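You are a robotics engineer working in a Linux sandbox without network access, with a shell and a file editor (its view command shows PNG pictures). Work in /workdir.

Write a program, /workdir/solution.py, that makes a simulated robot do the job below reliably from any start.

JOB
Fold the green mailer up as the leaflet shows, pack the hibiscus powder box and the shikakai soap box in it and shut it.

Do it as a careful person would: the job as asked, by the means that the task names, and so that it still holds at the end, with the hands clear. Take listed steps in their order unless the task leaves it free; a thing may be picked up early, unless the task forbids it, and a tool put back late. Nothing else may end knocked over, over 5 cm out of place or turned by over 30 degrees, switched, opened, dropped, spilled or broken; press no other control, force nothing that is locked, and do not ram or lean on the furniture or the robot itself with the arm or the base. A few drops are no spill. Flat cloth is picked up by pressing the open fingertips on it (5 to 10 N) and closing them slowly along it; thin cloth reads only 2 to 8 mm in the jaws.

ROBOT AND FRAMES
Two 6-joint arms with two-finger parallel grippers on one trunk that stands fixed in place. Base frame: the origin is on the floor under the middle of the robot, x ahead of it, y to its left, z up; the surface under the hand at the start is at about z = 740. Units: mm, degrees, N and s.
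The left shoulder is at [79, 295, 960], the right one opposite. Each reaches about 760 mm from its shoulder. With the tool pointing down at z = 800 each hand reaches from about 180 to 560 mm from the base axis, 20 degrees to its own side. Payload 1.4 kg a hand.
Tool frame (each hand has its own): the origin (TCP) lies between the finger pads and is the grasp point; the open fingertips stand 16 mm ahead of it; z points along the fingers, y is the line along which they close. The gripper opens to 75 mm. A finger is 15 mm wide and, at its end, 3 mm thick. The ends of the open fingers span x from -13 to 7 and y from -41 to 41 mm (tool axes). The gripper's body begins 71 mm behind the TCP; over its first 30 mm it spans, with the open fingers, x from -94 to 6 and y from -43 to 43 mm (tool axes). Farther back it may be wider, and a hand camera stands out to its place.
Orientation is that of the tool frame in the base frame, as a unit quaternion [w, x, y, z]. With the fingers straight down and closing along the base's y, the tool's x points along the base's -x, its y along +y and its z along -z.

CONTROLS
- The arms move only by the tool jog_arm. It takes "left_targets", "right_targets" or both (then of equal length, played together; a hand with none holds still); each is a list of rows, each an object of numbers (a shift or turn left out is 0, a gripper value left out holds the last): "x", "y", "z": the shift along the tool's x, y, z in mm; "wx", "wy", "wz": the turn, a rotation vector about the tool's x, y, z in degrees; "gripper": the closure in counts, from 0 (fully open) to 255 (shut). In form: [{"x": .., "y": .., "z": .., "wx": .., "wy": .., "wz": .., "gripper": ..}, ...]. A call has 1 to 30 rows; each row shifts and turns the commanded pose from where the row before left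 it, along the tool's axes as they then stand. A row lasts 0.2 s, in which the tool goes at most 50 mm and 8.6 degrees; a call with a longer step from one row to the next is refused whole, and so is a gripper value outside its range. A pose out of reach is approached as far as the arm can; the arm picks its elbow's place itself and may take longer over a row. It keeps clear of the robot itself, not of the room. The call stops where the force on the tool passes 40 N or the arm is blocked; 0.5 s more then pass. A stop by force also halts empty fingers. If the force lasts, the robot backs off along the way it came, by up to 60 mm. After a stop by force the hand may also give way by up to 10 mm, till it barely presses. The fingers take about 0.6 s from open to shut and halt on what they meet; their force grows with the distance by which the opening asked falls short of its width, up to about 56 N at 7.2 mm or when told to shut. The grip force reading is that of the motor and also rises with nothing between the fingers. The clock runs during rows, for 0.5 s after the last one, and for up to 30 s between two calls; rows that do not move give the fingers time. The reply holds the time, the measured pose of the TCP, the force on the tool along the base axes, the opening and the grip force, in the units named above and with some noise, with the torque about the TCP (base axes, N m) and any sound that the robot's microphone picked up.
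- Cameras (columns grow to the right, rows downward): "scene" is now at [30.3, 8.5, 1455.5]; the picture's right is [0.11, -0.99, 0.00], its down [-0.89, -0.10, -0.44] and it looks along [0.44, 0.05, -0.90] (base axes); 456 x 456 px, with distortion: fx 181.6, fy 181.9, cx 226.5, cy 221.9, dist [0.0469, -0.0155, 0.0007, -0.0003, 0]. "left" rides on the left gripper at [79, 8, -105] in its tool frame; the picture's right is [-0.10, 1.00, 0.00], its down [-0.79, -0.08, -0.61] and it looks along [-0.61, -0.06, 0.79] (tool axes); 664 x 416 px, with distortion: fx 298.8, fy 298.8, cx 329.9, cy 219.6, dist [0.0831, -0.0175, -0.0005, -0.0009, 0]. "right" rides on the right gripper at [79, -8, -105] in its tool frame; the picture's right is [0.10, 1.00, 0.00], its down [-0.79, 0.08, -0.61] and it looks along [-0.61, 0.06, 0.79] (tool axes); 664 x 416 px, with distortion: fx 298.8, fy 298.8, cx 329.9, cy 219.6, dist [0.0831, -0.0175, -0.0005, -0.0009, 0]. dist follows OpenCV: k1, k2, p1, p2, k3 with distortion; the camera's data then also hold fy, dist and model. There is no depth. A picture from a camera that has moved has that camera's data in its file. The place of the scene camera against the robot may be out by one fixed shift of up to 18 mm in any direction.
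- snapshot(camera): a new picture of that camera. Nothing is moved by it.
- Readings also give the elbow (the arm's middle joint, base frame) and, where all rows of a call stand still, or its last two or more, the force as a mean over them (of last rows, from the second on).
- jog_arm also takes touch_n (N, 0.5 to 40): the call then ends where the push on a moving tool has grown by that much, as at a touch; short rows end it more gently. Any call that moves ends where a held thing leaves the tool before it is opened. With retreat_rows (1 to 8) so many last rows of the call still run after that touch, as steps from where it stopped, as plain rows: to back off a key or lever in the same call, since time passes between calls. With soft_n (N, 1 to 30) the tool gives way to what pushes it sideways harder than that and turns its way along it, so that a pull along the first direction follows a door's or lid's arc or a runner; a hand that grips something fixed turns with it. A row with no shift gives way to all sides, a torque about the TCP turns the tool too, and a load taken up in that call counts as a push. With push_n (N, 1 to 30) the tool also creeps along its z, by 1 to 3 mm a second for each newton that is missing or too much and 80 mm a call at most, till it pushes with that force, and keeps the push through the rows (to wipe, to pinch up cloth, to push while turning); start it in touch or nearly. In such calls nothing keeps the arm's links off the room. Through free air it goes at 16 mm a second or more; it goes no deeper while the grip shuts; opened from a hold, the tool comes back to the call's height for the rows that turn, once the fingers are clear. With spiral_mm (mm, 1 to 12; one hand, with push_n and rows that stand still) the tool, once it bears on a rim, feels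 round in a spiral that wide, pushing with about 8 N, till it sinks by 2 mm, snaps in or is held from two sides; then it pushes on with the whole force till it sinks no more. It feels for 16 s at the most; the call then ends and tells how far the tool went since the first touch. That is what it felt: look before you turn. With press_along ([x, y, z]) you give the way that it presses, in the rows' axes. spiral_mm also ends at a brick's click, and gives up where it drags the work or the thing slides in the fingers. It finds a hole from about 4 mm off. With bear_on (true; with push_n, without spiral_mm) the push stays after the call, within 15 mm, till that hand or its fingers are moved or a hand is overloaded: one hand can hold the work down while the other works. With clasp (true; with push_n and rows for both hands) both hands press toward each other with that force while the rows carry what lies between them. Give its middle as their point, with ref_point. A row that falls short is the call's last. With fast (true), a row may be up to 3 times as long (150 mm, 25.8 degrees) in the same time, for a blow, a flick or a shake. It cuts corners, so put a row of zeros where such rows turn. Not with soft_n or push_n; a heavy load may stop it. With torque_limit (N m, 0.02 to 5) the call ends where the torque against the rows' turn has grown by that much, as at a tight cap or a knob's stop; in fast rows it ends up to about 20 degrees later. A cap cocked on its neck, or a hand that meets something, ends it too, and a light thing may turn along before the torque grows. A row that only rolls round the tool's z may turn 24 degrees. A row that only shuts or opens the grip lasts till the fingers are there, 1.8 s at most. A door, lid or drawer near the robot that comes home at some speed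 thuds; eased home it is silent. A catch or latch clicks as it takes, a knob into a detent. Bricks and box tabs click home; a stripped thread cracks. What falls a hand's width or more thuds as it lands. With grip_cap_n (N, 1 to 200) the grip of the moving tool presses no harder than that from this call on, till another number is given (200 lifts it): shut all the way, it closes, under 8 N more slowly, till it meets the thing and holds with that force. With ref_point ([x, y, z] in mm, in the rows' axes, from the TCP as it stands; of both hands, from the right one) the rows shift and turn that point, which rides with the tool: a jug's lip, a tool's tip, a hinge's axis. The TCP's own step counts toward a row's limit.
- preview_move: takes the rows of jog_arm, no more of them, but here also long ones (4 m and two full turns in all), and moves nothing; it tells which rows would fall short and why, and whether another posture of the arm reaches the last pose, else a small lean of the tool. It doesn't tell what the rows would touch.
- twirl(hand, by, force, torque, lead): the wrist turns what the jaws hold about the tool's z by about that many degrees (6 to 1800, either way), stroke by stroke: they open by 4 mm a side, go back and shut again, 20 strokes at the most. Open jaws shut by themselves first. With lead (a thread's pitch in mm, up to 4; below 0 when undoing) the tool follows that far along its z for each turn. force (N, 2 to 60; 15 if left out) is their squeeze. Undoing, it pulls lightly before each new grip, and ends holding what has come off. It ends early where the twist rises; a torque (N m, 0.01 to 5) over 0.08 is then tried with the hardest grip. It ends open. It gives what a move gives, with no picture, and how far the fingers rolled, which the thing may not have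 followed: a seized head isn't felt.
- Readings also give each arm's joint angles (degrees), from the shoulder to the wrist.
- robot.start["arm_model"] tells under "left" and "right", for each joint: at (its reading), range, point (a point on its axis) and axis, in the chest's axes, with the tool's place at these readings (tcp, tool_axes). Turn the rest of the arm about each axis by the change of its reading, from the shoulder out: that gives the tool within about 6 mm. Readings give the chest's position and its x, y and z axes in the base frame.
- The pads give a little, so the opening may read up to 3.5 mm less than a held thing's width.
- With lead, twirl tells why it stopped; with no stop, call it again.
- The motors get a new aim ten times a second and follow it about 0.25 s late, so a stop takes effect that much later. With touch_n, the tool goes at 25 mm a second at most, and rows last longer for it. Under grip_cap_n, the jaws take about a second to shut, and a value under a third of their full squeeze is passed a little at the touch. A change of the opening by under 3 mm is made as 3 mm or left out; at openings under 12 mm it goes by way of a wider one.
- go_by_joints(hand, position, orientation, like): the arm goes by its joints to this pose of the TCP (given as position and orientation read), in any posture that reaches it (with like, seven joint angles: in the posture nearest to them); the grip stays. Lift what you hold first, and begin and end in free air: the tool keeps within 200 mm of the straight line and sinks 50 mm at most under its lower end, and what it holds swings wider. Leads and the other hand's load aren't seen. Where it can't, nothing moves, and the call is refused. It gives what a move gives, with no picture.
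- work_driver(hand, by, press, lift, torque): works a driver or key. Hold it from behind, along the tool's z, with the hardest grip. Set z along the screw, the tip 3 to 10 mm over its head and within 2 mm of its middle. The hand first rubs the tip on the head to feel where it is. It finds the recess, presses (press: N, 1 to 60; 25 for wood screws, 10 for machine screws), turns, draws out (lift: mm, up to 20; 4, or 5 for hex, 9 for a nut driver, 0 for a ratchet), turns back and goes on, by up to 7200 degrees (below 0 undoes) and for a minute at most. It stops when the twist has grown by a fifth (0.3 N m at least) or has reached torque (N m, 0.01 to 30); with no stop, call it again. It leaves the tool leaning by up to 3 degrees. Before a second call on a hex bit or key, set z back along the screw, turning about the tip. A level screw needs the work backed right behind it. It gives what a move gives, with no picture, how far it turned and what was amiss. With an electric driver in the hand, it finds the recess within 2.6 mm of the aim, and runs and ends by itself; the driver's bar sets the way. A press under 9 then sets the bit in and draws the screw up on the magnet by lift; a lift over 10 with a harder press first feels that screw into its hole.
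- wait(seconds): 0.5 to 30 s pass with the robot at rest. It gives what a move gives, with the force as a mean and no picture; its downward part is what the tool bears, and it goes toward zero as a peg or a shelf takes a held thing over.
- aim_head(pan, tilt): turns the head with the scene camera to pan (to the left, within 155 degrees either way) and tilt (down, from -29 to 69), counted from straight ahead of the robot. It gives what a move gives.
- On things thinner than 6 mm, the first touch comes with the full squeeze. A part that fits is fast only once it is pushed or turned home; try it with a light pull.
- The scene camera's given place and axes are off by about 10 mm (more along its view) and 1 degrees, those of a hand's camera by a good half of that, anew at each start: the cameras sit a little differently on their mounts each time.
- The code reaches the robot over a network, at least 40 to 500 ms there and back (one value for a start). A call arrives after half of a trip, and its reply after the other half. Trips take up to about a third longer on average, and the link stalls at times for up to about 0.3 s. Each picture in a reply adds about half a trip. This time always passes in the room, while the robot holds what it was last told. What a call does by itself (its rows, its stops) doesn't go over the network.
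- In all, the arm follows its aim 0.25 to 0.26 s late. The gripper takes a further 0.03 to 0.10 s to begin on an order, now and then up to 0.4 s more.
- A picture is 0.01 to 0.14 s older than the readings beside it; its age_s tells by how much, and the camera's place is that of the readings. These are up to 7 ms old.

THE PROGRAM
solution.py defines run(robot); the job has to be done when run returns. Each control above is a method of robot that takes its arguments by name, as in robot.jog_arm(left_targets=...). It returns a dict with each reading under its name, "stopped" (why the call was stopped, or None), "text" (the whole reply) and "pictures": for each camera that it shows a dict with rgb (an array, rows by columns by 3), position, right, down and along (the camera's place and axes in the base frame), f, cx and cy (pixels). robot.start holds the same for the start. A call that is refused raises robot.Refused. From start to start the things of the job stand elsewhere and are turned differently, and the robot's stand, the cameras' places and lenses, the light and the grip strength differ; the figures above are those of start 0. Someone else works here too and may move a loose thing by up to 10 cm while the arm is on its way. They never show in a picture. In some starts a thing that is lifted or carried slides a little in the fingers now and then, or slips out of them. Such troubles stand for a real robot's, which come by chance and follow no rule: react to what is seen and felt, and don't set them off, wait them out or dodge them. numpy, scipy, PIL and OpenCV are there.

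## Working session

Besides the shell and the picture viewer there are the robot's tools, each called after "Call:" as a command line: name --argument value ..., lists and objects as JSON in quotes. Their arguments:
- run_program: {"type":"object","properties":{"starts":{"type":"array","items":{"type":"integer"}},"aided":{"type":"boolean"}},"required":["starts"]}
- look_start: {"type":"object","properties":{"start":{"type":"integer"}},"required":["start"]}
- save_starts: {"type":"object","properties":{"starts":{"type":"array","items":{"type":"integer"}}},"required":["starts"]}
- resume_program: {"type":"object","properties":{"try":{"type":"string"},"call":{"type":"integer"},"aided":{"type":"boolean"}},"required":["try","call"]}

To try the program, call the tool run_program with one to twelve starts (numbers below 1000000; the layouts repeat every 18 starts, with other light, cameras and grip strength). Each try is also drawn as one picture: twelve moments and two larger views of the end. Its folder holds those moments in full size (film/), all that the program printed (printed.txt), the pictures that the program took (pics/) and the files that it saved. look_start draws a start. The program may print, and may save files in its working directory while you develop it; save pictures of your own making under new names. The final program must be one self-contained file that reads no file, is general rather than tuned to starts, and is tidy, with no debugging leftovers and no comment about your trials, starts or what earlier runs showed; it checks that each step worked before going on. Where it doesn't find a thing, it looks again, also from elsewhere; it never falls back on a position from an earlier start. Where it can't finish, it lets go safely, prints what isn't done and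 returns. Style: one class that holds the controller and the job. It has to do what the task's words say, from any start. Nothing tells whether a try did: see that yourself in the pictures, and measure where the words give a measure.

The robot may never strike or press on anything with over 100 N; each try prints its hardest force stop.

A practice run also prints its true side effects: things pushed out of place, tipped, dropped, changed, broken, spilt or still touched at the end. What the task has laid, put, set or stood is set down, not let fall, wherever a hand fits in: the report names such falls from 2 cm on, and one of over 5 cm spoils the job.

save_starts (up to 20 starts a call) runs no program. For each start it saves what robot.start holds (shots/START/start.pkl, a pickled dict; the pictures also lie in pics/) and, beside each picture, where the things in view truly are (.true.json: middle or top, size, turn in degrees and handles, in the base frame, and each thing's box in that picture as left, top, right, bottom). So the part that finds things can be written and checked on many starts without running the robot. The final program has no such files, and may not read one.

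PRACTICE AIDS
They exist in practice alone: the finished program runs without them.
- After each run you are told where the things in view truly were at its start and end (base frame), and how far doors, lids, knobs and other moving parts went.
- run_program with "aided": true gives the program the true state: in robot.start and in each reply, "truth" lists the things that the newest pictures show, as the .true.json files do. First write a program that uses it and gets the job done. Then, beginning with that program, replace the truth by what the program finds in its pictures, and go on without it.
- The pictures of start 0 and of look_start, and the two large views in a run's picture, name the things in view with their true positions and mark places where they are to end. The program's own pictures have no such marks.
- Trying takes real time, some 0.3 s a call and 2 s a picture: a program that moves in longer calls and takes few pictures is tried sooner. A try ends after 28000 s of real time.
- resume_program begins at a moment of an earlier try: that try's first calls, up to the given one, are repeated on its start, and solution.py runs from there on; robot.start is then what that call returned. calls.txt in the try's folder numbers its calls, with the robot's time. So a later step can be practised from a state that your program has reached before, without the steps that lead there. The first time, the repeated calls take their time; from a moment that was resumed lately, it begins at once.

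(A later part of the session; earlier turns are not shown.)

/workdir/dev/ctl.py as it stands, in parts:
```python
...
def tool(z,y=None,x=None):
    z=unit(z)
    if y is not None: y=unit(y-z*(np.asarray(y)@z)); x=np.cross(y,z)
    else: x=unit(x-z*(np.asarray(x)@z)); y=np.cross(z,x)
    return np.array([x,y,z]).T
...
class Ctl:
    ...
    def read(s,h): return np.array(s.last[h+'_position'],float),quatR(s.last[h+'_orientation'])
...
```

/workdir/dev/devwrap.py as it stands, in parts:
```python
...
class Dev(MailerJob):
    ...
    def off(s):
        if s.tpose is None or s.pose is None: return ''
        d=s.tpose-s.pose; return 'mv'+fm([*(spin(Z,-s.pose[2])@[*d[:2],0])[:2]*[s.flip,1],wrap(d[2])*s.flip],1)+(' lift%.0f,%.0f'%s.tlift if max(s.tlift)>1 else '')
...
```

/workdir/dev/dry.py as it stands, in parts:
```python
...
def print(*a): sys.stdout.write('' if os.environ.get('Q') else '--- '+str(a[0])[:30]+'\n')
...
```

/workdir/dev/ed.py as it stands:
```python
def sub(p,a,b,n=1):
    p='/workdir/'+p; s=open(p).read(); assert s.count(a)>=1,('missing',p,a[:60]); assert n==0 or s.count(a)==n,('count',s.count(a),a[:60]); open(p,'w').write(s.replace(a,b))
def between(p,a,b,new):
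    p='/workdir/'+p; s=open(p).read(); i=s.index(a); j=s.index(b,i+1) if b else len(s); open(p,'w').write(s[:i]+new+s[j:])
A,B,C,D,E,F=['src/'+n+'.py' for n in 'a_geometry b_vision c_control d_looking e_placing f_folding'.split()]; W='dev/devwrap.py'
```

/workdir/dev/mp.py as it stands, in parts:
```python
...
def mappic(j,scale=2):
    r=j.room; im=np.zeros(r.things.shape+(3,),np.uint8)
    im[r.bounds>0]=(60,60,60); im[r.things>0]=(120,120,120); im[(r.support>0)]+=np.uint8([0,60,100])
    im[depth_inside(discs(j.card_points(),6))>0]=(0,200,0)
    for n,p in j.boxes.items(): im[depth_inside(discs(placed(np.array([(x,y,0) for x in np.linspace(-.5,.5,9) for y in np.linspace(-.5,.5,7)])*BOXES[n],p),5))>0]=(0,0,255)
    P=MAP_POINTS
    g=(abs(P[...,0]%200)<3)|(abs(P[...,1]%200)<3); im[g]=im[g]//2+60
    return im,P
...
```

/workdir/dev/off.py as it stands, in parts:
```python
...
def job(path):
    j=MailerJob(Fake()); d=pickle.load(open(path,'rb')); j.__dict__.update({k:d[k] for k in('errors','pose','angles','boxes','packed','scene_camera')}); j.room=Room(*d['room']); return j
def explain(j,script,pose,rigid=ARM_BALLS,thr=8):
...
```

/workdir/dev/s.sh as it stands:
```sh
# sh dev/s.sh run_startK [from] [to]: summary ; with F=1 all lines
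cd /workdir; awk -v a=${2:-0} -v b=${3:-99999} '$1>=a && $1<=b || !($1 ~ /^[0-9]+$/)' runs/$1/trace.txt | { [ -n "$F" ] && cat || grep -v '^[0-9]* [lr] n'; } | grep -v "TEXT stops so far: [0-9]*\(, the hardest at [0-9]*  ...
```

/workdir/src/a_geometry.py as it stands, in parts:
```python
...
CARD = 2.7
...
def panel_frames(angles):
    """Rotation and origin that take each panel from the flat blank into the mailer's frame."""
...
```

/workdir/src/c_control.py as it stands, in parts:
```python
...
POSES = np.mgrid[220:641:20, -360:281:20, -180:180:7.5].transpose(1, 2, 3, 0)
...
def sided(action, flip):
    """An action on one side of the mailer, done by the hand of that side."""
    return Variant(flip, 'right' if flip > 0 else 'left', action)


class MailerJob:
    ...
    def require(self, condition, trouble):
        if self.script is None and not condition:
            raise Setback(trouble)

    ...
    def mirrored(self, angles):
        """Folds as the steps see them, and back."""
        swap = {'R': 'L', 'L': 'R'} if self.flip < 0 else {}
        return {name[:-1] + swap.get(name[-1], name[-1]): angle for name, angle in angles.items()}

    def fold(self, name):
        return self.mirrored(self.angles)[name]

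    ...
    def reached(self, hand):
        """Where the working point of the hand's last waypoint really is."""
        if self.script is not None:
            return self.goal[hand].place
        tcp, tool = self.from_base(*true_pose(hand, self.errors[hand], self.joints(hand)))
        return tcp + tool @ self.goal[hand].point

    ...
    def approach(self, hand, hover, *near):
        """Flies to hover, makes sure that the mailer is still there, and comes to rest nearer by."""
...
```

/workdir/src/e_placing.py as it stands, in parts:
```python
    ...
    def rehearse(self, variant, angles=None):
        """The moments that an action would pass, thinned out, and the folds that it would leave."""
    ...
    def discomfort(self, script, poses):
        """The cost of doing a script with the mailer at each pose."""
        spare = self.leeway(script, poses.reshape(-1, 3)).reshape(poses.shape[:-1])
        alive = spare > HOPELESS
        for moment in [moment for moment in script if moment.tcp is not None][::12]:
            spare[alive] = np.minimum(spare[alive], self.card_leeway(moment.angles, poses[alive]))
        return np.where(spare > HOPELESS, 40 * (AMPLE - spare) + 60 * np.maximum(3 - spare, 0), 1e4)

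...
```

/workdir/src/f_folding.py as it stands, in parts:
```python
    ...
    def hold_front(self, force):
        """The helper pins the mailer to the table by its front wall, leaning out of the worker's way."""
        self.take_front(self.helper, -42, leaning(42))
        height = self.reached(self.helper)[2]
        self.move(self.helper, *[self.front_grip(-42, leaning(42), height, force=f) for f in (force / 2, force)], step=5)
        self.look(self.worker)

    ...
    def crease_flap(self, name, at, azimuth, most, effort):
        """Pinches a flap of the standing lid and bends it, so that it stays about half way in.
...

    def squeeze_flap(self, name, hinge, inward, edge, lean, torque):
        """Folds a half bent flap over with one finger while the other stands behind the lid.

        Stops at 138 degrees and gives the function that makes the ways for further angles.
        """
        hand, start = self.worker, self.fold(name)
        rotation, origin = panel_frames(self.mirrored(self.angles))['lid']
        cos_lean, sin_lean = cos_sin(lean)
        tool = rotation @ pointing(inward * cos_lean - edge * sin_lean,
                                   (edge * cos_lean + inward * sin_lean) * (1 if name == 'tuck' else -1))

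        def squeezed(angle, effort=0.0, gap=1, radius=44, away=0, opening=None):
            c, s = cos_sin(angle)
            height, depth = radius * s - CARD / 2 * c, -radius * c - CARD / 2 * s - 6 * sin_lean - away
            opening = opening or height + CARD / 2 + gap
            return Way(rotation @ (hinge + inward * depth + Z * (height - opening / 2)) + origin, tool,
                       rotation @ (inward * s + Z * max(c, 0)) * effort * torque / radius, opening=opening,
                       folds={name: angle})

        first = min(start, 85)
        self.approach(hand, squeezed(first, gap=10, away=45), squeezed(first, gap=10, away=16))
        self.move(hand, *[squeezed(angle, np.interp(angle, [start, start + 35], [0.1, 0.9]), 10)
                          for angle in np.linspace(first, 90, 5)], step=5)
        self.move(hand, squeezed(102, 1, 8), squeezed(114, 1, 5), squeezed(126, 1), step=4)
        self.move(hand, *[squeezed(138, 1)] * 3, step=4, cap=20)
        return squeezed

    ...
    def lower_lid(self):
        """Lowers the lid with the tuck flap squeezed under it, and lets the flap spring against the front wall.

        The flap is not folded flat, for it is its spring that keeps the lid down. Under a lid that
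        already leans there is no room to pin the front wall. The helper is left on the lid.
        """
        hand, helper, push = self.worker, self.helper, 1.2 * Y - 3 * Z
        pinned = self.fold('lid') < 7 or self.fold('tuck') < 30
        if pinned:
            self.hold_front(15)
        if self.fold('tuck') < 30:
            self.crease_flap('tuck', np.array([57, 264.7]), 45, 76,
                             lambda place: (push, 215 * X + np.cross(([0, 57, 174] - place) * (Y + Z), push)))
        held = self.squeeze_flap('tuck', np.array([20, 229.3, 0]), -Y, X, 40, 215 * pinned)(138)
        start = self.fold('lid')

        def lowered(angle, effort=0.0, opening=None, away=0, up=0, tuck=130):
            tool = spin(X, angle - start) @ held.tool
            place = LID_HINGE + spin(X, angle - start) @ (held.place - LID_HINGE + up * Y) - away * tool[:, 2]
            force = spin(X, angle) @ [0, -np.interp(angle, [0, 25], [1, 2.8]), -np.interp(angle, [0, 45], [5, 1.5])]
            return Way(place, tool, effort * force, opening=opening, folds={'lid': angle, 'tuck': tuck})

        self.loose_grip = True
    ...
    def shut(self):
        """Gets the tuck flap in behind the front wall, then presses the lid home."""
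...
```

```bash
cd /workdir; sed -n 232,374p src/a_geometry.py | grep -v '^$' | head -120; for d in runs/08[4-8]_* ; do r=$(basename $d); n=$(grep "> squeeze_flap tuck" $d/trace.txt | head -1 | cut -d' ' -f1); [ -n "$n" ] && { echo "== $r $(grep 'PREP lid is not shu' $d/trace.txt | head -1)"; F=1 W=120 sh dev/s.sh $r $n $((n+14)) | grep -E "g20,4[0-9],1[4-8]|g-42"; }; done
```

```text
def camera_mount(hand, errors):
    return from_vector(errors[17:20]) @ CAMERA_AXES[hand], CAMERA_PLACE[hand] + errors[14:17]
def camera_pose(hand, errors, q, gravity=None):
    tcp, tool = true_pose(hand, errors, q, gravity)
    axes, place = camera_mount(hand, errors)
    return tool @ axes, tcp + tool @ place
# ----------------------------------------------------------------------------------- mailer
CARD = 2.7
Panel = namedtuple('Panel', 'parent hinge axis outline')
def mailer_panels():
    """The panels of the flat blank, parents first. A positive angle folds a panel up and in."""
    def mirrored(outline):
        return [(-x, y) for x, y in outline[::-1]]
    def whole(half):
        return half + mirrored(half)
    ear = [(89.9, 60), (138.5, 60.5), (142.3, 64), (142.3, 102), (117, 115.8), (89.9, 117.8)]
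    panels = {
        'base': (None, (0, 0), (1, 0), whole([(93.3, -56.5), (93.3, 56.5)])),
        'front': ('base', (0, -56.5), (-1, 0), whole(
            [(4, -109.6), (8, -112.5), (10.5, -119.5), (89.9, -119.5), (89.9, -56.5)])),
        'back': ('base', (0, 56.5), (1, 0), whole([(89.9, 56.5), (89.9, 119.6)])),
        'lid': ('back', (0, 119.6), (1, 0), whole([(82, 119.6), (82, 229.3)])),
        'tuck': ('lid', (0, 229.3), (1, 0), whole(
            [(77.5, 229.3), (77.5, 265), (76, 273), (71.5, 279.2), (65.3, 283.5), (58, 285.3)]))}
    for side, sign in (('R', 1), ('L', -1)):
        for name, parent, x, outline in (
                ('outer', 'base', 93.3, [(93.3, -58), (156.2, -58), (156.2, 58), (93.3, 58)]),
                ('top', 'outer' + side, 156.2,
                 [(156.2, -53.5), (163.1, -53.5), (163.1, 53.5), (156.2, 53.5)]),
                ('inner', 'top' + side, 163.1,
                 [(163.1, -53.5), (225.3, -50.6), (225.3, 50.6), (163.1, 53.5)]),
                ('back ear', 'back', 89.9, ear),
                ('front ear', 'front', 89.9, [(x, -y) for x, y in ear[::-1]]),
                ('wing', 'lid', 82, [(82, 122), (90, 124), (101, 128.5), (112.5, 137), (125, 151),
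                                     (136, 168), (136, 204), (82, 222.7)])):
            panels[name + side] = (parent, (sign * x, 0), (0, -sign),
                                   outline if sign > 0 else mirrored(outline))
    return {name: Panel(parent, np.array([*hinge, 0.0]), np.array([*axis, 0.0]), np.array(outline))
            for name, (parent, hinge, axis, outline) in panels.items()}
PANELS = mailer_panels()
FOLDS = list(PANELS)[1:]
def panel_frames(angles):
    """Rotation and origin that take each panel from the flat blank into the mailer's frame."""
    frames = {'base': (np.eye(3), Z * CARD / 2)}
    for name in FOLDS:
        panel, angle = PANELS[name], angles.get(name, 0)
        rotation, origin = frames[panel.parent]
        if angle:
            fold = spin(panel.axis, angle)
            rotation, origin = rotation @ fold, rotation @ (panel.hinge - fold @ panel.hinge) + origin
        frames[name] = rotation, origin
    return frames
def placed_frames(pose, angles):
    """The same into the base frame."""
    yaw, centre = on_table(pose)
    return {name: (yaw @ rotation, yaw @ origin + centre)
            for name, (rotation, origin) in panel_frames(angles).items()}
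def panel_cuboids(frames):
    cuboids = []
    for name, (rotation, origin) in frames.items():
        low, high = PANELS[name].outline.min(0), PANELS[name].outline.max(0)
        cuboids.append((rotation, rotation[:, :2] @ (low + high) / 2 + origin,
                        np.r_[(high - low) / 2, CARD / 2]))
    return cuboids
def panel_corners(angles):
    """The corners of all panels in the mailer's frame."""
    return np.concatenate([PANELS[name].outline @ rotation[:, :2].T + origin
                           for name, (rotation, origin) in panel_frames(angles).items()])
def on_card(name, angles, x, y, off=0):
    """Where a point of the flat blank is when folded, off its middle plane toward the inside."""
    rotation, origin = panel_frames(angles)[name]
    return rotation @ [x, y, off] + origin
def stacked(frames, numbers):
    """The frames of the panels with these numbers, as two arrays."""
    rotations, origins = zip(*frames.values())
    return np.array(rotations)[numbers], np.array(origins)[numbers]
def face_points(angles):
    """Points spread evenly over the card, in the mailer's frame."""
    grid = np.mgrid[-221:222:17, -114:283:17, 0:1].reshape(3, -1).T
    grid = grid[panel_at(grid) >= 0]
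    rotations, origins = stacked(panel_frames(angles), panel_at(grid))
    return turned(rotations, grid) + origins
def card_samples(angles):
    return np.r_[face_points(angles)[::6], panel_corners(angles)[::2]]
def blank_labels():
    """A map of the flat blank, two cells a millimetre, with the number of the panel in each."""
    labels = np.full((1200, 1200), -1, np.int32)
    for number, panel in enumerate(PANELS.values()):
        cv2.fillPoly(labels, [np.int32(np.round((panel.outline + 300) * 16))], number, shift=3)
    return labels
def panel_at(points):
    cells = np.clip(np.round((points[..., :2] + 300) * 2), 0, 1199).astype(int)
    return LABELS[cells[..., 1], cells[..., 0]]
def edge_samples(spacing=5.0):
    """Points along all panels' edges: panel number, place, outward normal, whether it is cut."""
    samples = []
    for number, panel in enumerate(PANELS.values()):
        for a, b in zip(panel.outline, np.roll(panel.outline, -1, 0)):
            count, along = int(norm(b - a) / spacing), unit(b - a)
            samples += [(number, *(a + (b - a) * (i + 0.5) / count), 0, along[1], -along[0], 0)
                        for i in range(count)]
    samples = np.array(samples)
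    number, place, normal = samples[:, 0].astype(int), samples[:, 1:4], samples[:, 4:]
    return number, place, normal, panel_at(place + normal) < 0
LABELS = blank_labels()
EDGE_PANEL, EDGE_PLACE, EDGE_NORMAL, EDGE_CUT = edge_samples()
== 084_start2 717 PREP lid is not shu 446,-75,-68 -1 left leeway 14 0s
751 l n18 g20,44,180 e9,-7,-3 F-1,-0,5 op54.0/1 mv3.1,-3.8,0.1 b=91 lid=12 tuck=71  
752 l n7 g20,43,154 e7,-11,8 F2,-1,5 op39.4/1 mv3.1,-3.8,0.1 lid=3 tuck=110  
753 l n4 g20,46,146 e6,-9,4 F0,-0,4 op32.6/0 mv3.1,-3.8,0.1 lid=4 tuck=130  
754 l n2 g20,46,146 e5,-12,1 F2,-2,2 op32.6/1 mv2.7,-2.9,0.1 tuck=132  
755 r n11 g-42,-57,115 e2,-0,-6 F-0,-2,-1 op30.2/0 mv2.7,-2.9,0.1   
== 086_start19 758 PREP lid is not shu 445,2,-76 -1 left leeway 13 18s
790 l n19 g20,45,180 e6,-6,1 F2,-1,5 op54.0/0 mv3.8,-5.9,-0.0 b=91 lid=11 tuck=66  
791 l n7 g20,43,154 e4,-8,7 F-2,2,5 op39.2/0 mv3.8,-5.9,-0.0 lid=2 tuck=113  
792 l n4 g20,46,147 e3,-9,5 F-0,-1,4 op32.6/1 mv3.8,-5.9,-0.0 lid=5 tuck=131  
793 l n2 g20,46,147 e2,-11,3 F2,-3,3 op32.6/1 mv3.8,-5.9,-0.0   
794 r n12 g-42,-57,115 e1,-2,-4 F0,-0,-2 op30.3/0 mv3.8,-5.9,-0.0 tuck=132  
== 086_start21 1082 PREP lid is not shu 459,-41,-112 1 right leeway 13 20s
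1116 r n18 g20,44,180 e6,-10,-3 F-0,1,7 op54.0/1 mv-5.6,8.7,0.2 b=91 lid=13 tuck=74  
1117 r n7 g20,43,154 e4,-12,19 F4,-0,12 op39.4/2 mv-5.6,8.7,0.2 lid=11 tuck=85  
1118 r n4 g20,46,146 e1,-11,3 F-0,-0,4 op32.8/1 mv-5.6,8.7,0.2 lid=4 tuck=131  
1119 r n2 g20,46,146 e1,-13,-2 F0,-1,3 op32.8/2 mv-5.6,8.7,0.2 lid=6 tuck=136  
1120 l n12 g-42,-57,114 e3,-1,-6 F-1,3,-2 op30.1/0 mv-5.6,8.7,0.2   
== 086_start31 797 PREP lid is not shu 462,-5,-105 1 right leeway 14 21s
829 r n18 g20,44,180 e7,-9,-2 F-1,3,5 op54.0/0 mv4.7,-4.0,-0.4 b=91 lid=12 tuck=70  
830 r n7 g20,42,154 e6,-11,5 F2,-2,3 op39.4/0 mv4.7,-4.0,-0.4 lid=4 tuck=113  
831 r n4 g20,45,146 e4,-10,3 F0,0,4 op32.7/0 mv4.7,-4.0,-0.4 tuck=131  
832 r n2 g20,45,146 e4,-11,1 F2,-1,4 op32.7/1 mv4.7,-4.0,-0.4   
833 l n12 g-42,-57,114 e1,-3,-7 F-0,2,-2 op30.2/0 mv4.7,-4.0,-0.4 tuck=132  
== 087_start22 1211 PREP lid is not shu 461,-21,247 1 right leeway 13 19s
1271 r n18 g20,41,179 e7,-7,0 F-0,-0,5 op54.4/1 mv1.2,-2.6,0.5 b=91 lid=10 tuck=74  
1272 r n7 g20,40,153 e6,-9,4 F-0,0,4 op39.2/0 mv1.2,-2.6,0.5 lid=5 tuck=116  
1273 r n4 g20,43,146 e5,-10,6 F1,-1,4 op32.8/0 mv1.2,-2.6,0.5 tuck=128  
1274 r n2 g20,43,146 e4,-12,4 F3,-2,3 op32.8/0 mv1.2,-2.6,0.5 tuck=131  
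1275 l n11 g-42,-57,113 e1,-2,-6 F2,0,-0 op30.2/0 mv1.2,-2.6,0.5   
== 087_start24 812 PREP lid is not shu 445,-6,-76 -1 left leeway 14 18s
843 l n18 g20,42,179 e3,-5,-0 F-3,4,6 op54.0/0 mv3.4,-2.2,-0.2 b=91 lid=12 tuck=67  
844 l n7 g20,41,153 e3,-9,21 F3,-2,12 op39.4/1 mv3.4,-2.2,-0.2 tuck=82  
845 l n4 g20,44,146 e-1,-8,9 F-0,0,4 op32.8/0 mv3.4,-2.2,-0.2 lid=3 tuck=126  
846 l n2 g20,44,146 e-2,-9,4 F0,-1,2 op32.8/1 mv3.4,-2.2,-0.2 tuck=131  
847 r n12 g-42,-57,115 e-1,-3,-5 F1,-1,-3 op30.2/0 mv3.4,-2.2,-0.2   
```

```bash
cd /workdir; cat dev/off.py dev/fe.py dev/mp.py; ls runs/090_start83/state_* runs/090_start77/state_* runs/090_start79/state_* runs/090_start62/state_* | sed 's/.*start//' | tr '\n' ' '; grep -n "" runs/090_start83/calls.txt | sed -n '880,884p;906,910p' | cut -c1-150
```

```text
"""offline job object from a saved state"""
import glob,pickle,time,sys
exec(''.join(open(f).read() for f in sorted(glob.glob('/workdir/src/[a-f]_*.py'))))
np.set_printoptions(precision=1,suppress=True,linewidth=220)
class Fake:
    class Refused(Exception): pass
    def __init__(s):
        s.start={'text':'','stopped':None}
        for h in SIDE:
            c=forward(h,REST); s.start.update({h+'_position':c.tcp,h+'_orientation':np.roll(Rotation.from_matrix(c.tool).as_quat(),1),h+'_opening':0,h+'_gripper_force':0})
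def job(path):
    j=MailerJob(Fake()); d=pickle.load(open(path,'rb')); j.__dict__.update({k:d[k] for k in('errors','pose','angles','boxes','packed','scene_camera')}); j.room=Room(*d['room']); return j
def explain(j,script,pose,rigid=ARM_BALLS,thr=8):
    poses=np.array([pose],float); yaw,centre=on_table(poses); resting={h:j.balls(h,REST[None],0) for h in SIDE}; arms=dict(resting); worst={}
    for i,m in enumerate(script):
        if m.tcp is None: arms[m.hand]=resting[m.hand]; continue
        q,margin,cmd=j.postures(m,poses); chain=forward(m.hand,q)._replace(tcp=centre+yaw@m.tcp,tool=yaw@m.tool); balls=arms[m.hand]=arm_balls(chain,m.opening)
        own=(balls[:,:rigid]-centre[:,None])@yaw; card=panel_cuboids(panel_frames(m.angles))
        apart=norm(balls[:,:BULKY_BALLS,None]-arms[OTHER[m.hand]][:,None,:BULKY_BALLS])-RADII[:BULKY_BALLS]-RADII[:BULKY_BALLS,None]
        jn=np.minimum(q-LIMITS[:,0],LIMITS[:,1]-q)[0].argmin()+1
        v={f'joint{jn}':margin[0],'cmd':joint_margin(cmd)[0]+5,'room':j.room_gap(balls,RADII)[0],'trunk':(cuboid_gap(balls,TRUNK)-RADII).min(),'card':(cuboid_gap(own,card)-RADII[:rigid]).min(),'table':(own[...,2]-RADII[:rigid]).min(),'arms':min(apart[:,:ARM_BALLS].min(),apart[...,:ARM_BALLS].min()),'cardlee':j.card_leeway(m.angles,poses)[0]}
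        if m.place[2]<6: v['support']=on_map(j.room.support,centre+yaw@m.place)[0]
        for k,a in v.items():
            if a<worst.get(k,(thr*(1 if k[0]=='j' or k in('cmd','cardlee') else 3),))[0]: worst[k]=(round(a),i,m.hand[0],m.place.round().astype(int).tolist())
    return worst
exec(open('/workdir/dev/mp.py').read())
def table(j,why=False):
    angles=j.angles; out=[]; P=POSES.reshape(-1,3)
    S=j.stages(min((1,-1),key=j.swing_cost))
    for st in S:
        scs,ends=zip(*(j.rehearse(v,angles) for v in st.variants))
        c=np.array([j.discomfort(s,P) for s in scs]); v,b=np.unravel_index(c.argmin(),c.shape); angles=ends[v]
        m=c.min(); lee=AMPLE-m/40 if m<=440 else 3-(m-440)/100
        out.append('%s %.0f/%d'%(st.title[4:9]+st.title[9:13].replace(' ',''),lee,(c<=440).sum()))
        if why and lee<8: print(st.title,v,P[b],explain(j,scs[v],P[b]))
    return ' | '.join(out)
if sys.argv[0].endswith('fe.py'):
    for k in sys.argv[1:]:
        f=glob.glob(f'runs/088_start{k}/state_*.pkl')[0]; j=job(f); t=time.time(); print('L%d'%(int(k)%18),table(j,True),'%.0fs'%(time.time()-t))
exec(open('/workdir/dev/off.py').read())
def mappic(j,scale=2):
    r=j.room; im=np.zeros(r.things.shape+(3,),np.uint8)
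    im[r.bounds>0]=(60,60,60); im[r.things>0]=(120,120,120); im[(r.support>0)]+=np.uint8([0,60,100])
    im[depth_inside(discs(j.card_points(),6))>0]=(0,200,0)
    for n,p in j.boxes.items(): im[depth_inside(discs(placed(np.array([(x,y,0) for x in np.linspace(-.5,.5,9) for y in np.linspace(-.5,.5,7)])*BOXES[n],p),5))>0]=(0,0,255)
    P=MAP_POINTS
    g=(abs(P[...,0]%200)<3)|(abs(P[...,1]%200)<3); im[g]=im[g]//2+60
    return im,P
if sys.argv[0].endswith('mp.py'):
    j=job(sys.argv[1]); im,P=mappic(j); print(P[0,0],P[-1,0],P[0,-1],P.shape)
    cv2.imwrite('/tmp/map.png',cv2.resize(im[::-1,::-1] if P[-1,0,0]>P[0,0,0] else im.transpose(1,0,2)[::-1,::-1],None,fx=2,fy=2,interpolation=0))
62/state_129.pkl 62/state_168.pkl 62/state_184.pkl 62/state_213.pkl 62/state_247.pkl 62/state_280.pkl 62/state_40.pkl 77/state_1006.pkl 77/state_1021.pkl 77/state_343.pkl 77/state_381.pkl 77/state_40.pkl 77/state_438.pkl 77/state_465.pkl 77/state_535.pkl 77/state_574.pkl 77/state_592.pkl 77/state_629.pkl 77/state_644.pkl 77/state_681.pkl 77/state_697.pkl 77/state_773.pkl 77/state_790.pkl 77/state_862.pkl 77/state_879.pkl 77/state_892.pkl 77/state_921.pkl 77/state_936.pkl 77/state_965.pkl 77/state_978.pkl 79/state_230.pkl 79/state_270.pkl 79/state_285.pkl 79/state_313.pkl 79/state_347.pkl 79/state_381.pkl 79/state_440.pkl 79/state_475.pkl 79/state_491.pkl 79/state_51.pkl 79/state_528.pkl 79/state_544.pkl 79/state_631.pkl 79/state_645.pkl 79/state_718.pkl 79/state_734.pkl 79/state_803.pkl 79/state_804.pkl 79/state_869.pkl 83/state_113.pkl 83/state_154.pkl 83/state_185.pkl 83/state_213.pkl 83/state_263.pkl 83/state_297.pkl 83/state_314.pkl 83/state_351.pkl 83/state_365.pkl 83/state_40.pkl 83/state_404.pkl 83/state_419.pkl 83/state_503.pkl 83/state_519.pkl 83/state_585.pkl 83/state_636.pkl 83/state_650.pkl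 83/state_679.pkl 83/state_680.pkl 83/state_713.pkl 83/state_728.pkl 83/state_772.pkl 83/state_802.pkl 83/state_819.pkl 83/state_864.pkl 83/state_879.pkl 83/state_944.pkl 880:880 2171.0 s jog_arm
881:881 2174.8 s jog_arm
882:882 2179.3 s jog_arm
883:883 2179.6 s snapshot
884:884 2181.0 s jog_arm
906:906 2234.8 s snapshot
907:907 2238.5 s jog_arm
908:908 2239.6 s jog_arm
909:909 2240.6 s jog_arm
910:910 2241.5 s jog_arm
```

```bash
cd /workdir; W=190 sh dev/s.sh 090_start62 | cut -c1-190 | awk '$1>=255' | head -70
```

```text
257 LOOK 0.93 8s 326,-68,-106 mv3.1,-6.3,-1.0 f=87 feR=-8 feL=-8 wL=10
265 > hold_down
280 LOOK 0.85 6s 325,-67,-106 mv2.8,-3.9,-0.3 f=88 b=84 feR=-10 feL=-12/-9
280 SAVE the right ears are not in t620 real398
281 COURSE 325,-67,-106 -> 440,80,-82 cost 0 togo 66
281 > park shikakai soap box
283 BOX shik 543,238,60 true 534,242,749,61,0
285 > pick left shikakai soap box 543,238,60
294 > put left shikakai soap box 580,200,40
300 COURSE 325,-67,-106 -> 460,80,-90 cost 0 togo 62
300 > park shikakai soap box
302 BOX shik 580,198,40 true 572,202,749,41,0
303 > pick left shikakai soap box 580,198,40
311 SETBACK the shikakai soap box is not in the jaws
311 > recover
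319 LOOK 0.92 4s 326,-66,-107 mv-1.6,-4.4,0.7 f=86 b=83 feR=-8 feL=-9
320 COURSE 326,-66,-107 -> 460,80,-90 cost 0 togo 61
320 > park shikakai soap box
322 BOX shik 510,138,40 true 503,142,749,41,0
324 > pick left shikakai soap box 510,138,40
333 > put left shikakai soap box 560,160,100
335 TEXT the left forearm leant on something, up to 5 N
338 COURSE 326,-66,-107 -> 460,80,-90 cost 0 togo 63
338 > park shikakai soap box
340 BOX shik 560,158,100 true 553,163,749,101,0
341 > carry
355 LOOK 0.96 4s 461,80,-90 mv-2.7,-5.8,1.0 f=87 b=74 feR=-8 feL=-9
355 > park shikakai soap box
382 > recover
389 LOOK 0.63 4s 462,80,-90 mv-3.3,-7.0,0.9 f=86 b=75 feR=-9 beL=7/-1 feL=-9
419 > recover
426 LOOK 0.93 6s 460,79,-90 mv-3.8,-4.6,1.1 f=87 b=74 feR=-8 feL=-9
456 > recover
463 LOOK 0.94 5s 460,80,-90 mv-3.2,-4.8,0.9 f=87 b=73 feR=-8 feL=-9
493 > recover
500 LOOK 0.96 5s 460,78,-90 mv-4.7,-4.5,0.9 f=87 b=74 feR=-8 feL=-9
530 > recover
537 LOOK 0.90 5s 460,78,-90 mv-4.7,-5.4,1.0 f=87 b=73 feR=-8 feL=-9
567 > recover
574 LOOK 0.95 4s 459,79,-90 mv-4.3,-4.3,1.0 f=87 b=73 feR=-8 feL=-9
604 > recover
611 LOOK 0.96 6s 459,78,-90 mv-4.7,-4.3,0.8 f=87 b=74 feR=-8 feL=-9
611 > recover
615 END real690
```

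```bash
cd /workdir; cat > /tmp/t1.py <<'E'
exec(open('/workdir/dev/off.py').read())
j=job('runs/090_start83/state_879.pkl'); j.clicked={'R','L'}; P=POSES[4:,4:].reshape(-1,3); P=P[(P[:,2]<0)&(P[:,2]>-170)]
push=1.2*Y-3*Z
for most,az in ((76,45),(90,45),(100,45),(90,30),(100,30),(100,15),(110,30)):
  out=[]
  for flip in (1,-1):
    def act():
        j.hold_front(15); j.crease_flap('tuck', np.array([57, 264.7]), az, most, lambda place: (push, 215 * X + np.cross(([0, 57, 174] - place) * (Y + Z), push))); j.shut()
    sc=j.rehearse(sided(act,flip))[0]; c=j.discomfort(sc,P); out.append((flip,P[c.argmin()],round(c.min()),(c<160).sum(),(c<440).sum()))
    if flip<0: e=explain(j,sc,j.pose)
  print(most,az,out,e)
E
python3 /tmp/t1.py
```

```text
76 45 [(1, array([ 460.,    0., -120.]), 0, np.int64(7), np.int64(59)), (-1, array([460.,  20., -60.]), 27, np.int64(17), np.int64(113))] {'card': (12, 21, 'r', [42, -57, 36])}
90 45 [(1, array([ 480.,   40., -120.]), 423, np.int64(0), np.int64(2)), (-1, array([ 400., -140.,  -75.]), 275, np.int64(0), np.int64(14))] {'card': (11, 22, 'r', [42, -57, 36]), 'joint4': (-8, 16, 'l', [-57, 23, 175]), 'cmd': (0, 16, 'l', [-57, 23, 175]), 'trunk': (23, 16, 'l', [-57, 23, 175])}
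100 45 [(1, array([ 500.,   80., -120.]), 1187, np.int64(0), np.int64(0)), (-1, array([ 440. , -140. ,  -67.5]), 1010, np.int64(0), np.int64(0))] {'card': (11, 22, 'r', [42, -57, 36]), 'joint4': (-26, 16, 'l', [-57, 24, 168]), 'cmd': (-17, 16, 'l', [-57, 24, 168]), 'trunk': (-11, 16, 'l', [-57, 24, 168])}
90 30 [(1, array([ 500.,   60., -120.]), 531, np.int64(0), np.int64(0)), (-1, array([ 400., -160.,  -75.]), 458, np.int64(0), np.int64(0))] {'card': (11, 22, 'r', [42, -57, 36]), 'joint4': (-14, 16, 'l', [-57, 23, 175]), 'cmd': (-5, 16, 'l', [-57, 23, 175])}
100 30 [(1, array([ 300., -280., -165.]), 10000, np.int64(0), np.int64(0)), (-1, array([ 400., -180.,  -75.]), 1114, np.int64(0), np.int64(0))] {'card': (11, 22, 'r', [42, -57, 36]), 'joint4': (-27, 16, 'l', [-57, 24, 168]), 'cmd': (-18, 16, 'l', [-57, 24, 168]), 'trunk': (0, 16, 'l', [-57, 24, 168])}
100 15 [(1, array([ 500. ,   80. , -112.5]), 1260, np.int64(0), np.int64(0)), (-1, array([ 400., -180.,  -75.]), 1068, np.int64(0), np.int64(0))] {'card': (11, 22, 'r', [42, -57, 36]), 'joint4': (-24, 16, 'l', [-57, 24, 168]), 'cmd': (-15, 16, 'l', [-57, 24, 168]), 'trunk': (22, 16, 'l', [-57, 24, 168])}
110 30 [(1, array([ 300., -280., -165.]), 10000, np.int64(0), np.int64(0)), (-1, array([ 300., -280., -165.]), 10000, np.int64(0), np.int64(0))] {'card': (12, 24, 'r', [42, -57, 36]), 'joint4': (-37, 16, 'l', [-57, 25, 162]), 'cmd': (-28, 16, 'l', [-57, 25, 162]), 'trunk': (-1, 16, 'l', [-57, 25, 162])}
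```

```bash
cd /workdir; cat > /tmp/sim.py <<'E'
import numpy as np
from scipy.optimize import minimize
# 2D: u forward, v up from the lid hinge. lid l, tuck a, finger contact radius r
def P(l,a,r):
    l,a=np.radians([l,a]); return np.array([110*np.sin(l)+r*np.sin(l+a),110*np.cos(l)+r*np.cos(l+a)])
def run(path,mu,rest,amax,err,ty=215,ly=227,lel=14,C=np.array([4.0,2.0])):
    l,a=0.,rest; lp=0; ap=rest; r=None; out=[]
    pts=np.concatenate([np.linspace(path[i],path[i+1],12,endpoint=False) for i in range(len(path)-1)]+[[path[-1]]])
    for i,p in enumerate(pts):
        cmd=p[:2]+err+C*p[2:]
        if r is None:
            d=cmd-P(0,0,0); n=np.array([np.cos(np.radians(a)),-np.sin(np.radians(a))])
            if d@n<0: continue
            r=d@[np.sin(np.radians(a)),np.cos(np.radians(a))]
            if r>56: return 'miss'
        kt=ty/(0.43*max(a,amax)); kl=ly/lel
        def hub(x,k,y): return np.where(abs(k*x)<y,k*x*x/2,y*abs(x)-y*y/k/2)*np.pi/180
        N=1.
        for it in range(4):
            def E(x):
                d=cmd-P(*x); return (d*d/C).sum()/2+hub(x[0]-lp,kl,ly)+hub(max(x[1]-ap,0),kt,ty)+mu*N*np.sqrt((x[2]-r)**2+.01)
            x=minimize(E,[l,a,r],method='BFGS').x; N=min(kt*max(x[1]-ap,0),ty)/max(x[2],3)
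        l,a,r=x; lp=np.clip(lp,l-lel,l+lel); ap=max(ap,a-ty/kt)
        if r>56: return 'off edge'
        if i%12==0: out.append((round(l),round(a),round(r)))
    return out
def mk(start,fw={},ff=None,R=44):
    A=list(np.linspace(start,90,5))+[102,114,126,138]; path=[]
    for k,a in enumerate(A):
        s,c=np.sin(np.radians(a)),np.cos(np.radians(a)); e=(np.interp(a,[start,start+35],[.1,.9]) if a<=90 else 1)*215/R
        f=np.interp(a,*zip(*fw.items())) if fw else 0
        path.append([R*s+f,110+R*c+1,e*(max(c,0) if ff is None else ff(a)),-e*s])
    path=np.array(path); first=path[0].copy(); first[1]+=16; first[2:]=0
    return np.r_[[first],path]
if __name__=='__main__':
  for name,st,mx,fw in (('now',44,78,{}),('fw',44,78,{44:2,67:10,90:16,102:14,114:8,126:3,138:0}),('crease',52,92,{}),('crease100',57,100,{}),('both',52,92,{52:2,70:8,90:12,102:10,114:6,126:2,138:0})):
    print(name)
    for mu in (.35,.5,1):
      for err in ((-4,0),(0,0),(5,0)):
        o=run(mk(st,fw),mu,st,mx,np.array(err,float)); print('  ',mu,err,o if isinstance(o,str) else o[-5::2])
E
timeout 550 python3 /tmp/sim.py
```

```text
now
   0.35 (-4, 0) [(14, 53, 13), (2, -53, -41), (2, -31, -44)]
   0.35 (0, 0) [(14, 58, 18), (5, -56, -40), (5, -33, -43)]
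   0.35 (5, 0) [(13, 66, 28), (8, -59, -39), (8, -36, -42)]
   0.5 (-4, 0) [(10, 67, 26), (0, -54, -44), (0, -34, -46)]
   0.5 (0, 0) [(9, 71, 31), (0, -57, -48), (0, -38, -48)]
   0.5 (5, 0) [(10, 73, 36), (0, -60, -52), (0, -42, -51)]
   1 (-4, 0) [(5, 78, 37), (5, 108, 37), (3, 131, 38)]
   1 (0, 0) [(6, 79, 40), (5, 107, 40), (3, 128, 41)]
   1 (5, 0) [(6, 80, 44), (6, 106, 43), (4, 126, 44)]
fw
   0.35 (-4, 0) [(13, 68, 33), (13, -53, -30), (13, -14, -36)]
   0.35 (0, 0) [(13, 70, 37), (0, -62, -55), (0, -38, -48)]
   0.35 (5, 0) [(14, 71, 42), (10, 99, 41), (3, 126, 45)]
   0.5 (-4, 0) [(12, 72, 37), (9, 103, 37), (2, 131, 39)]
   0.5 (0, 0) [(12, 72, 40), (9, 102, 40), (3, 129, 41)]
   0.5 (5, 0) [(13, 73, 44), (9, 101, 43), (4, 126, 45)]
   1 (-4, 0) [(10, 74, 41), (7, 105, 41), (1, 131, 41)]
   1 (0, 0) [(11, 75, 44), (7, 104, 43), (2, 129, 44)]
   1 (5, 0) [(12, 75, 47), (8, 102, 47), (2, 126, 47)]
crease
   0.35 (-4, 0) [(8, 76, 28), (0, -54, -44), (0, -34, -46)]
   0.35 (0, 0) [(8, 78, 32), (0, -57, -48), (0, -38, -48)]
   0.35 (5, 0) [(8, 80, 37), (0, -60, -52), (0, -42, -51)]
   0.5 (-4, 0) [(6, 80, 33), (0, -54, -44), (0, -34, -46)]
   0.5 (0, 0) [(6, 81, 36), (0, -57, -48), (0, -38, -48)]
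   0.5 (5, 0) [(6, 82, 41), (7, 104, 40), (5, 126, 42)]
   1 (-4, 0) [(4, 84, 38), (4, 109, 38), (2, 131, 39)]
   1 (0, 0) [(4, 84, 41), (5, 108, 41), (3, 129, 42)]
   1 (5, 0) [(4, 85, 46), (5, 106, 45), (3, 126, 46)]
crease100
   0.35 (-4, 0) [(6, 82, 32), (7, 104, 31), (0, 131, 44)]
   0.35 (0, 0) [(6, 83, 35), (7, 104, 35), (2, 129, 44)]
   0.35 (5, 0) [(6, 84, 40), (8, 104, 40), (3, 126, 45)]
   0.5 (-4, 0) [(5, 84, 35), (6, 107, 34), (3, 131, 38)]
   0.5 (0, 0) [(5, 85, 38), (6, 106, 38), (4, 128, 40)]
   0.5 (5, 0) [(5, 85, 43), (6, 105, 42), (4, 126, 44)]
   1 (-4, 0) [(3, 86, 39), (4, 109, 38), (2, 131, 39)]
   1 (0, 0) [(3, 87, 42), (4, 108, 42), (3, 129, 42)]
   1 (5, 0) [(4, 87, 46), (5, 107, 46), (3, 126, 46)]
both
   0.35 (-4, 0) [(9, 79, 37), (8, 104, 37), (0, 131, 44)]
   0.35 (0, 0) [(9, 79, 41), (8, 103, 40), (2, 129, 44)]
   0.35 (5, 0) [(10, 80, 45), (8, 102, 44), (3, 126, 46)]
   0.5 (-4, 0) [(8, 80, 39), (7, 105, 39), (2, 131, 41)]
   0.5 (0, 0) [(9, 80, 42), (7, 104, 42), (2, 129, 43)]
   0.5 (5, 0) [(9, 80, 46), (7, 103, 46), (3, 126, 47)]
   1 (-4, 0) [(7, 81, 41), (5, 106, 41), (1, 131, 42)]
   1 (0, 0) [(8, 82, 44), (6, 105, 44), (1, 129, 45)]
   1 (5, 0) [(8, 82, 49), (6, 104, 48), (2, 126, 49)]
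```

```bash
cd /workdir; sed -i "s/x=minimize(E,\[l,a,r\],method='BFGS').x/x=minimize(E,[l,a,r],method='SLSQP',bounds=[(l-6,l+6),(a-12,a+12),(max(r-10,3),r+10)]).x/" /tmp/sim.py; cat > /tmp/s2.py <<'E'
import sys; sys.path.insert(0,'/tmp')
from sim import *
for name,fw in (('now',{}),('fw16',{44:2,67:10,90:16,102:14,114:8,126:3,138:0}),('fw21',{44:3,67:14,90:21,102:19,114:12,126:5,138:0})):
    print(name)
    for mu in (.3,.45,1):
      print('  ',mu,*[(lambda o:o if isinstance(o,str) else o[-5::2])(run(mk(44,fw),mu,44,78,np.array(err,float))) for err in ((-6,0),(0,0),(6,3))])
E
timeout 550 python3 /tmp/s2.py
```

```text
now
   0.3 [(14, 50, 9), (20, 48, 3), (20, 51, 3)] [(16, 53, 14), (24, 48, 3), (25, 50, 3)] [(13, 61, 26), (25, 47, 3), (27, 49, 3)]
   0.45 [(11, 60, 19), (15, 72, 16), (8, 117, 25)] [(10, 68, 28), (11, 96, 27), (3, 128, 41)] [(10, 69, 35), (10, 95, 34), (7, 120, 36)]
   1 [(5, 77, 36), (4, 109, 36), (2, 132, 36)] [(6, 79, 40), (5, 107, 40), (3, 128, 41)] [(5, 78, 46), (5, 103, 46), (3, 122, 46)]
fw16
   0.3 [(14, 65, 29), (25, 47, 3), (22, 50, 3)] [(14, 69, 36), (12, 97, 34), (2, 129, 45)] miss
   0.45 [(12, 70, 35), (9, 102, 34), (1, 132, 40)] [(12, 72, 40), (9, 101, 39), (3, 129, 41)] miss
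   1 [(10, 74, 40), (6, 106, 39), (1, 132, 40)] [(11, 75, 44), (7, 104, 43), (2, 129, 44)] miss
fw21
   0.3 [(14, 68, 34), (12, 97, 32), (0, 132, 44)] [(14, 70, 40), (12, 98, 39), (2, 129, 45)] miss
   0.45 [(13, 71, 38), (9, 101, 37), (1, 132, 40)] [(13, 71, 42), (10, 100, 41), (2, 129, 43)] miss
   1 [(12, 73, 41), (7, 104, 41), (0, 132, 41)] [(12, 73, 45), (8, 102, 44), (1, 129, 45)] miss
```

```bash
cd /workdir; python3 - <<'E'
exec(open('dev/ed.py').read())
sub(F,"""    def squeeze_flap(self, name, hinge, inward, edge, lean, torque):
        \"\"\"Folds a half bent flap over with one finger while the other stands behind the lid.

        Stops at 138 degrees and gives the function that makes the ways for further angles.
""","""    def squeeze_flap(self, name, hinge, inward, edge, lean, torque, give=0):
        \"\"\"Folds a half bent flap over with one finger while the other stands behind the lid.

        give is how far the lid leans along meanwhile. Stops at 138 degrees and gives the function
        that makes the ways for further angles.
""")
sub(F,"""            height, depth = radius * s - CARD / 2 * c, -radius * c - CARD / 2 * s - 6 * sin_lean - away
""","""            height = radius * s - CARD / 2 * c + give * np.interp(angle, [first, 90, 102, 138], [0, 1, 0.9, 0])
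            depth = -radius * c - CARD / 2 * s - 6 * sin_lean - away
""")
sub(F,"""        first = min(start, 85)
        self.approach(hand, squeezed""","""        self.approach(hand, squeezed""")
sub(F,"""        hand, start = self.worker, self.fold(name)
        rotation, origin = panel_frames(self.mirrored(self.angles))['lid']""","""        hand, start = self.worker, self.fold(name)
        first = min(start, 85)
        rotation, origin = panel_frames(self.mirrored(self.angles))['lid']""")
sub(F,"""        pinned = self.fold('lid') < 7 or self.fold('tuck') < 30
""","""        pinned = self.fold('lid') < 16 or self.fold('tuck') < 30
""")
sub(F,"""        held = self.squeeze_flap('tuck', np.array([20, 229.3, 0]), -Y, X, 40, 215 * pinned)(138)
""","""        give = np.interp(self.fold('tuck'), [50, 80], [19, 0])
        held = self.squeeze_flap('tuck', np.array([20, 229.3, 0]), -Y, X, 40, 215 * pinned, give)(138)
        self.require((held.place - self.reached(hand)) @ held.tool[:, 2] < 15, 'the tuck flap did not fold')
""")
E
cat > /tmp/t2.py <<'E'
exec(open('/workdir/dev/mp.py').read())
ims=[]
for f in ('090_start62/state_280','090_start77/state_1006','090_start79/state_869'):
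    j=job('runs/%s.pkl'%f); im,P=mappic(j); ims.append(im[::-1,::-1] if P[-1,0,0]>P[0,0,0] else im.transpose(1,0,2)[::-1,::-1]); print(j.pose,j.boxes)
print(P[0,0],P[-1,-1],P.shape)
cv2.imwrite('/tmp/map.png',cv2.resize(np.hstack(ims),None,fx=1.3,fy=1.3,interpolation=0))
E
python3 /tmp/t2.py; W=170 sh dev/s.sh 090_start77 | awk '$1>=40' | grep -v "^[0-9]* > \(hold\|push\|pry\|take\|crease\|roll\|seat\|nudge\|lift\)" | grep -v "LOOK\|GLANCE\|SAVE prep\|> drag\|COURSE\|> recover" | cut -c1-120 | head -90
```

```text
[ 324.9  -66.8 -106.3] {'shikakai soap box': array([536. , 237.4,  61.9]), 'hibiscus powder box': array([680.,  80., -20.])}
[ 401.9   -3.1 -105.7] {'hibiscus powder box': array([ 300. , -547.1,   99.7]), 'shikakai soap box': array([663.2, -86.1,  37.5])}
[ 439.3 -310.8 -307.5] {}
[-200. -900.  740.] [1095.  695.  740.] (260, 320, 3)
40 CAL 378,-174,140 mv-2.3,-3.1,0.2 -0.2,0.5,0.4,1.2,-0.9,-0.7,0.0,0.0,0.4,4.6,2.9,1.0,0.1,-0.6,-7.5,5.7,1.4,0.2,0.2,-0.
40 SAVE the front wall is not up t66 real59
41 > park hibiscus powder box
43 BOX hibi 561,14,112 true 564,13,749,111,0
44 > pick left hibiscus powder box 561,14,292
55 > put left hibiscus powder box 540,100,40
61 > park shikakai soap box
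63 BOX shik 402,110,18 true 405,106,749,-162,0
64 > pick right shikakai soap box 402,110,18
66 SETBACK the shikakai soap box was moved
74 > park shikakai soap box
76 BOX shik 430,33,21 true 432,31,749,-158,0
78 > pick right shikakai soap box 430,33,21
86 TEXT stopped in row 4 (right hand): the held thing left the tool; the commanded pose is now the measured one
86 SETBACK stopped in row 4 (right hand): the held thing left the tool; the commanded pose is now the measured one
100 BOX shik 423,29,22 true 425,26,749,-158,0
100 > park shikakai soap box
102 BOX shik 422,27,22 true 425,26,749,-158,0
103 > pick right shikakai soap box 422,27,22
111 > put right shikakai soap box 620,-120,20
117 > park hibiscus powder box
120 BOX hibi 543,100,39 true 545,98,749,-140,0
122 > pick right hibiscus powder box 543,100,39
131 > put right hibiscus powder box 280,-520,-80
172 TEXT stopped in row 14 (left hand): the force on the tool passed its limit at 40 N (the readings are from after the 
172 SETBACK stopped in row 14 (left hand): the force on the tool passed its limit at 40 N (the readings are from after t
343 PREP front wall is  341,-63,13 1 right leeway 8 139s
381 SAVE the lid is not lifted t719 real446
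382 > park shikakai soap box
384 BOX shik 619,-122,20 true 624,-120,749,-160,0
386 > pick right shikakai soap box 619,-122,20
396 > put right shikakai soap box 660,-80,20
397 TEXT stopped in row 3 (right hand): the held thing left the tool; the commanded pose is now the measured one
397 SETBACK stopped in row 3 (right hand): the held thing left the tool; the commanded pose is now the measured one
406 > park shikakai soap box
408 BOX shik 659,-85,17 true 666,-85,749,-163,0
410 > pick right shikakai soap box 659,-85,17
418 > put right shikakai soap box 340,-400,-40
425 > carry
438 PREP lid is not lif 419,-136,0 -1 right leeway 14 35s
465 SAVE the back wall is not up t884 real527
466 > park hibiscus powder box
468 BOX hibi 279,-517,100 true 286,-514,749,101,0
470 > pick right hibiscus powder box 279,-517,280
478 > put right hibiscus powder box 300,-540,-80
484 > park shikakai soap box
486 BOX shik 350,-405,141 true 354,-403,749,141,0
487 > carry
502 > park shikakai soap box
504 BOX shik 351,-406,-40 true 354,-403,749,141,0
506 > pick right shikakai soap box 351,-406,-40
516 > put right shikakai soap box 660,-80,40
522 > carry
535 PREP back wall is n 303,-138,-104 -1 left leeway 6 76s
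574 SAVE the right ears are not in t1124 real673
575 > carry
592 PREP right ears are 403,62,-83 1 right leeway 13 25s
629 SAVE the left ears are not in t1281 real776
630 > carry
644 PREP left ears are  381,-202,-104 -1 left leeway 14 24s
681 SAVE the right side is not locked t1418 real868
682 > carry
697 PREP right side is  407,37,-90 1 right leeway 13 18s
773 SAVE the left side is not locked t1630 real1042
774 > carry
790 PREP left side is n 342,-199,-97 -1 left leeway 9 26s
862 SAVE the hibiscus powder box is not packed t1837 real1236
863 > carry
879 PREP hibiscus powde 384,-162,-112 1 right leeway 14 26s
882 BOX hibi 304,-544,100 true 308,-540,749,101,0
882 > park hibiscus powder box
884 BOX hibi 304,-543,100 true 308,-540,749,101,0
885 > make_way hibiscus powder box
885 > draw_box hibiscus powder box
892 PREP hibiscus powde 384,-160,-112 1 right leeway 14 7s
895 BOX hibi 306,-545,100 true 308,-540,749,101,0
895 > park hibiscus powder box
897 BOX hibi 303,-545,100 true 308,-540,749,101,0
898 > make_way hibiscus powder box
898 > draw_box hibiscus powder box
905 > carry
921 PREP hibiscus powde 442,-105,-112 1 left leeway 14 24s
924 BOX hibi 305,-544,100 true 308,-540,749,101,0
925 > park hibiscus powder box
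927 BOX hibi 304,-546,100 true 308,-540,749,101,0
929 > make_way hibiscus powder box
929 > draw_box hibiscus powder box
936 PREP hibiscus powde 442,-105,-113 1 right leeway 14 8s
939 BOX hibi 303,-545,100 true 308,-540,749,101,0
939 > park hibiscus powder box
```

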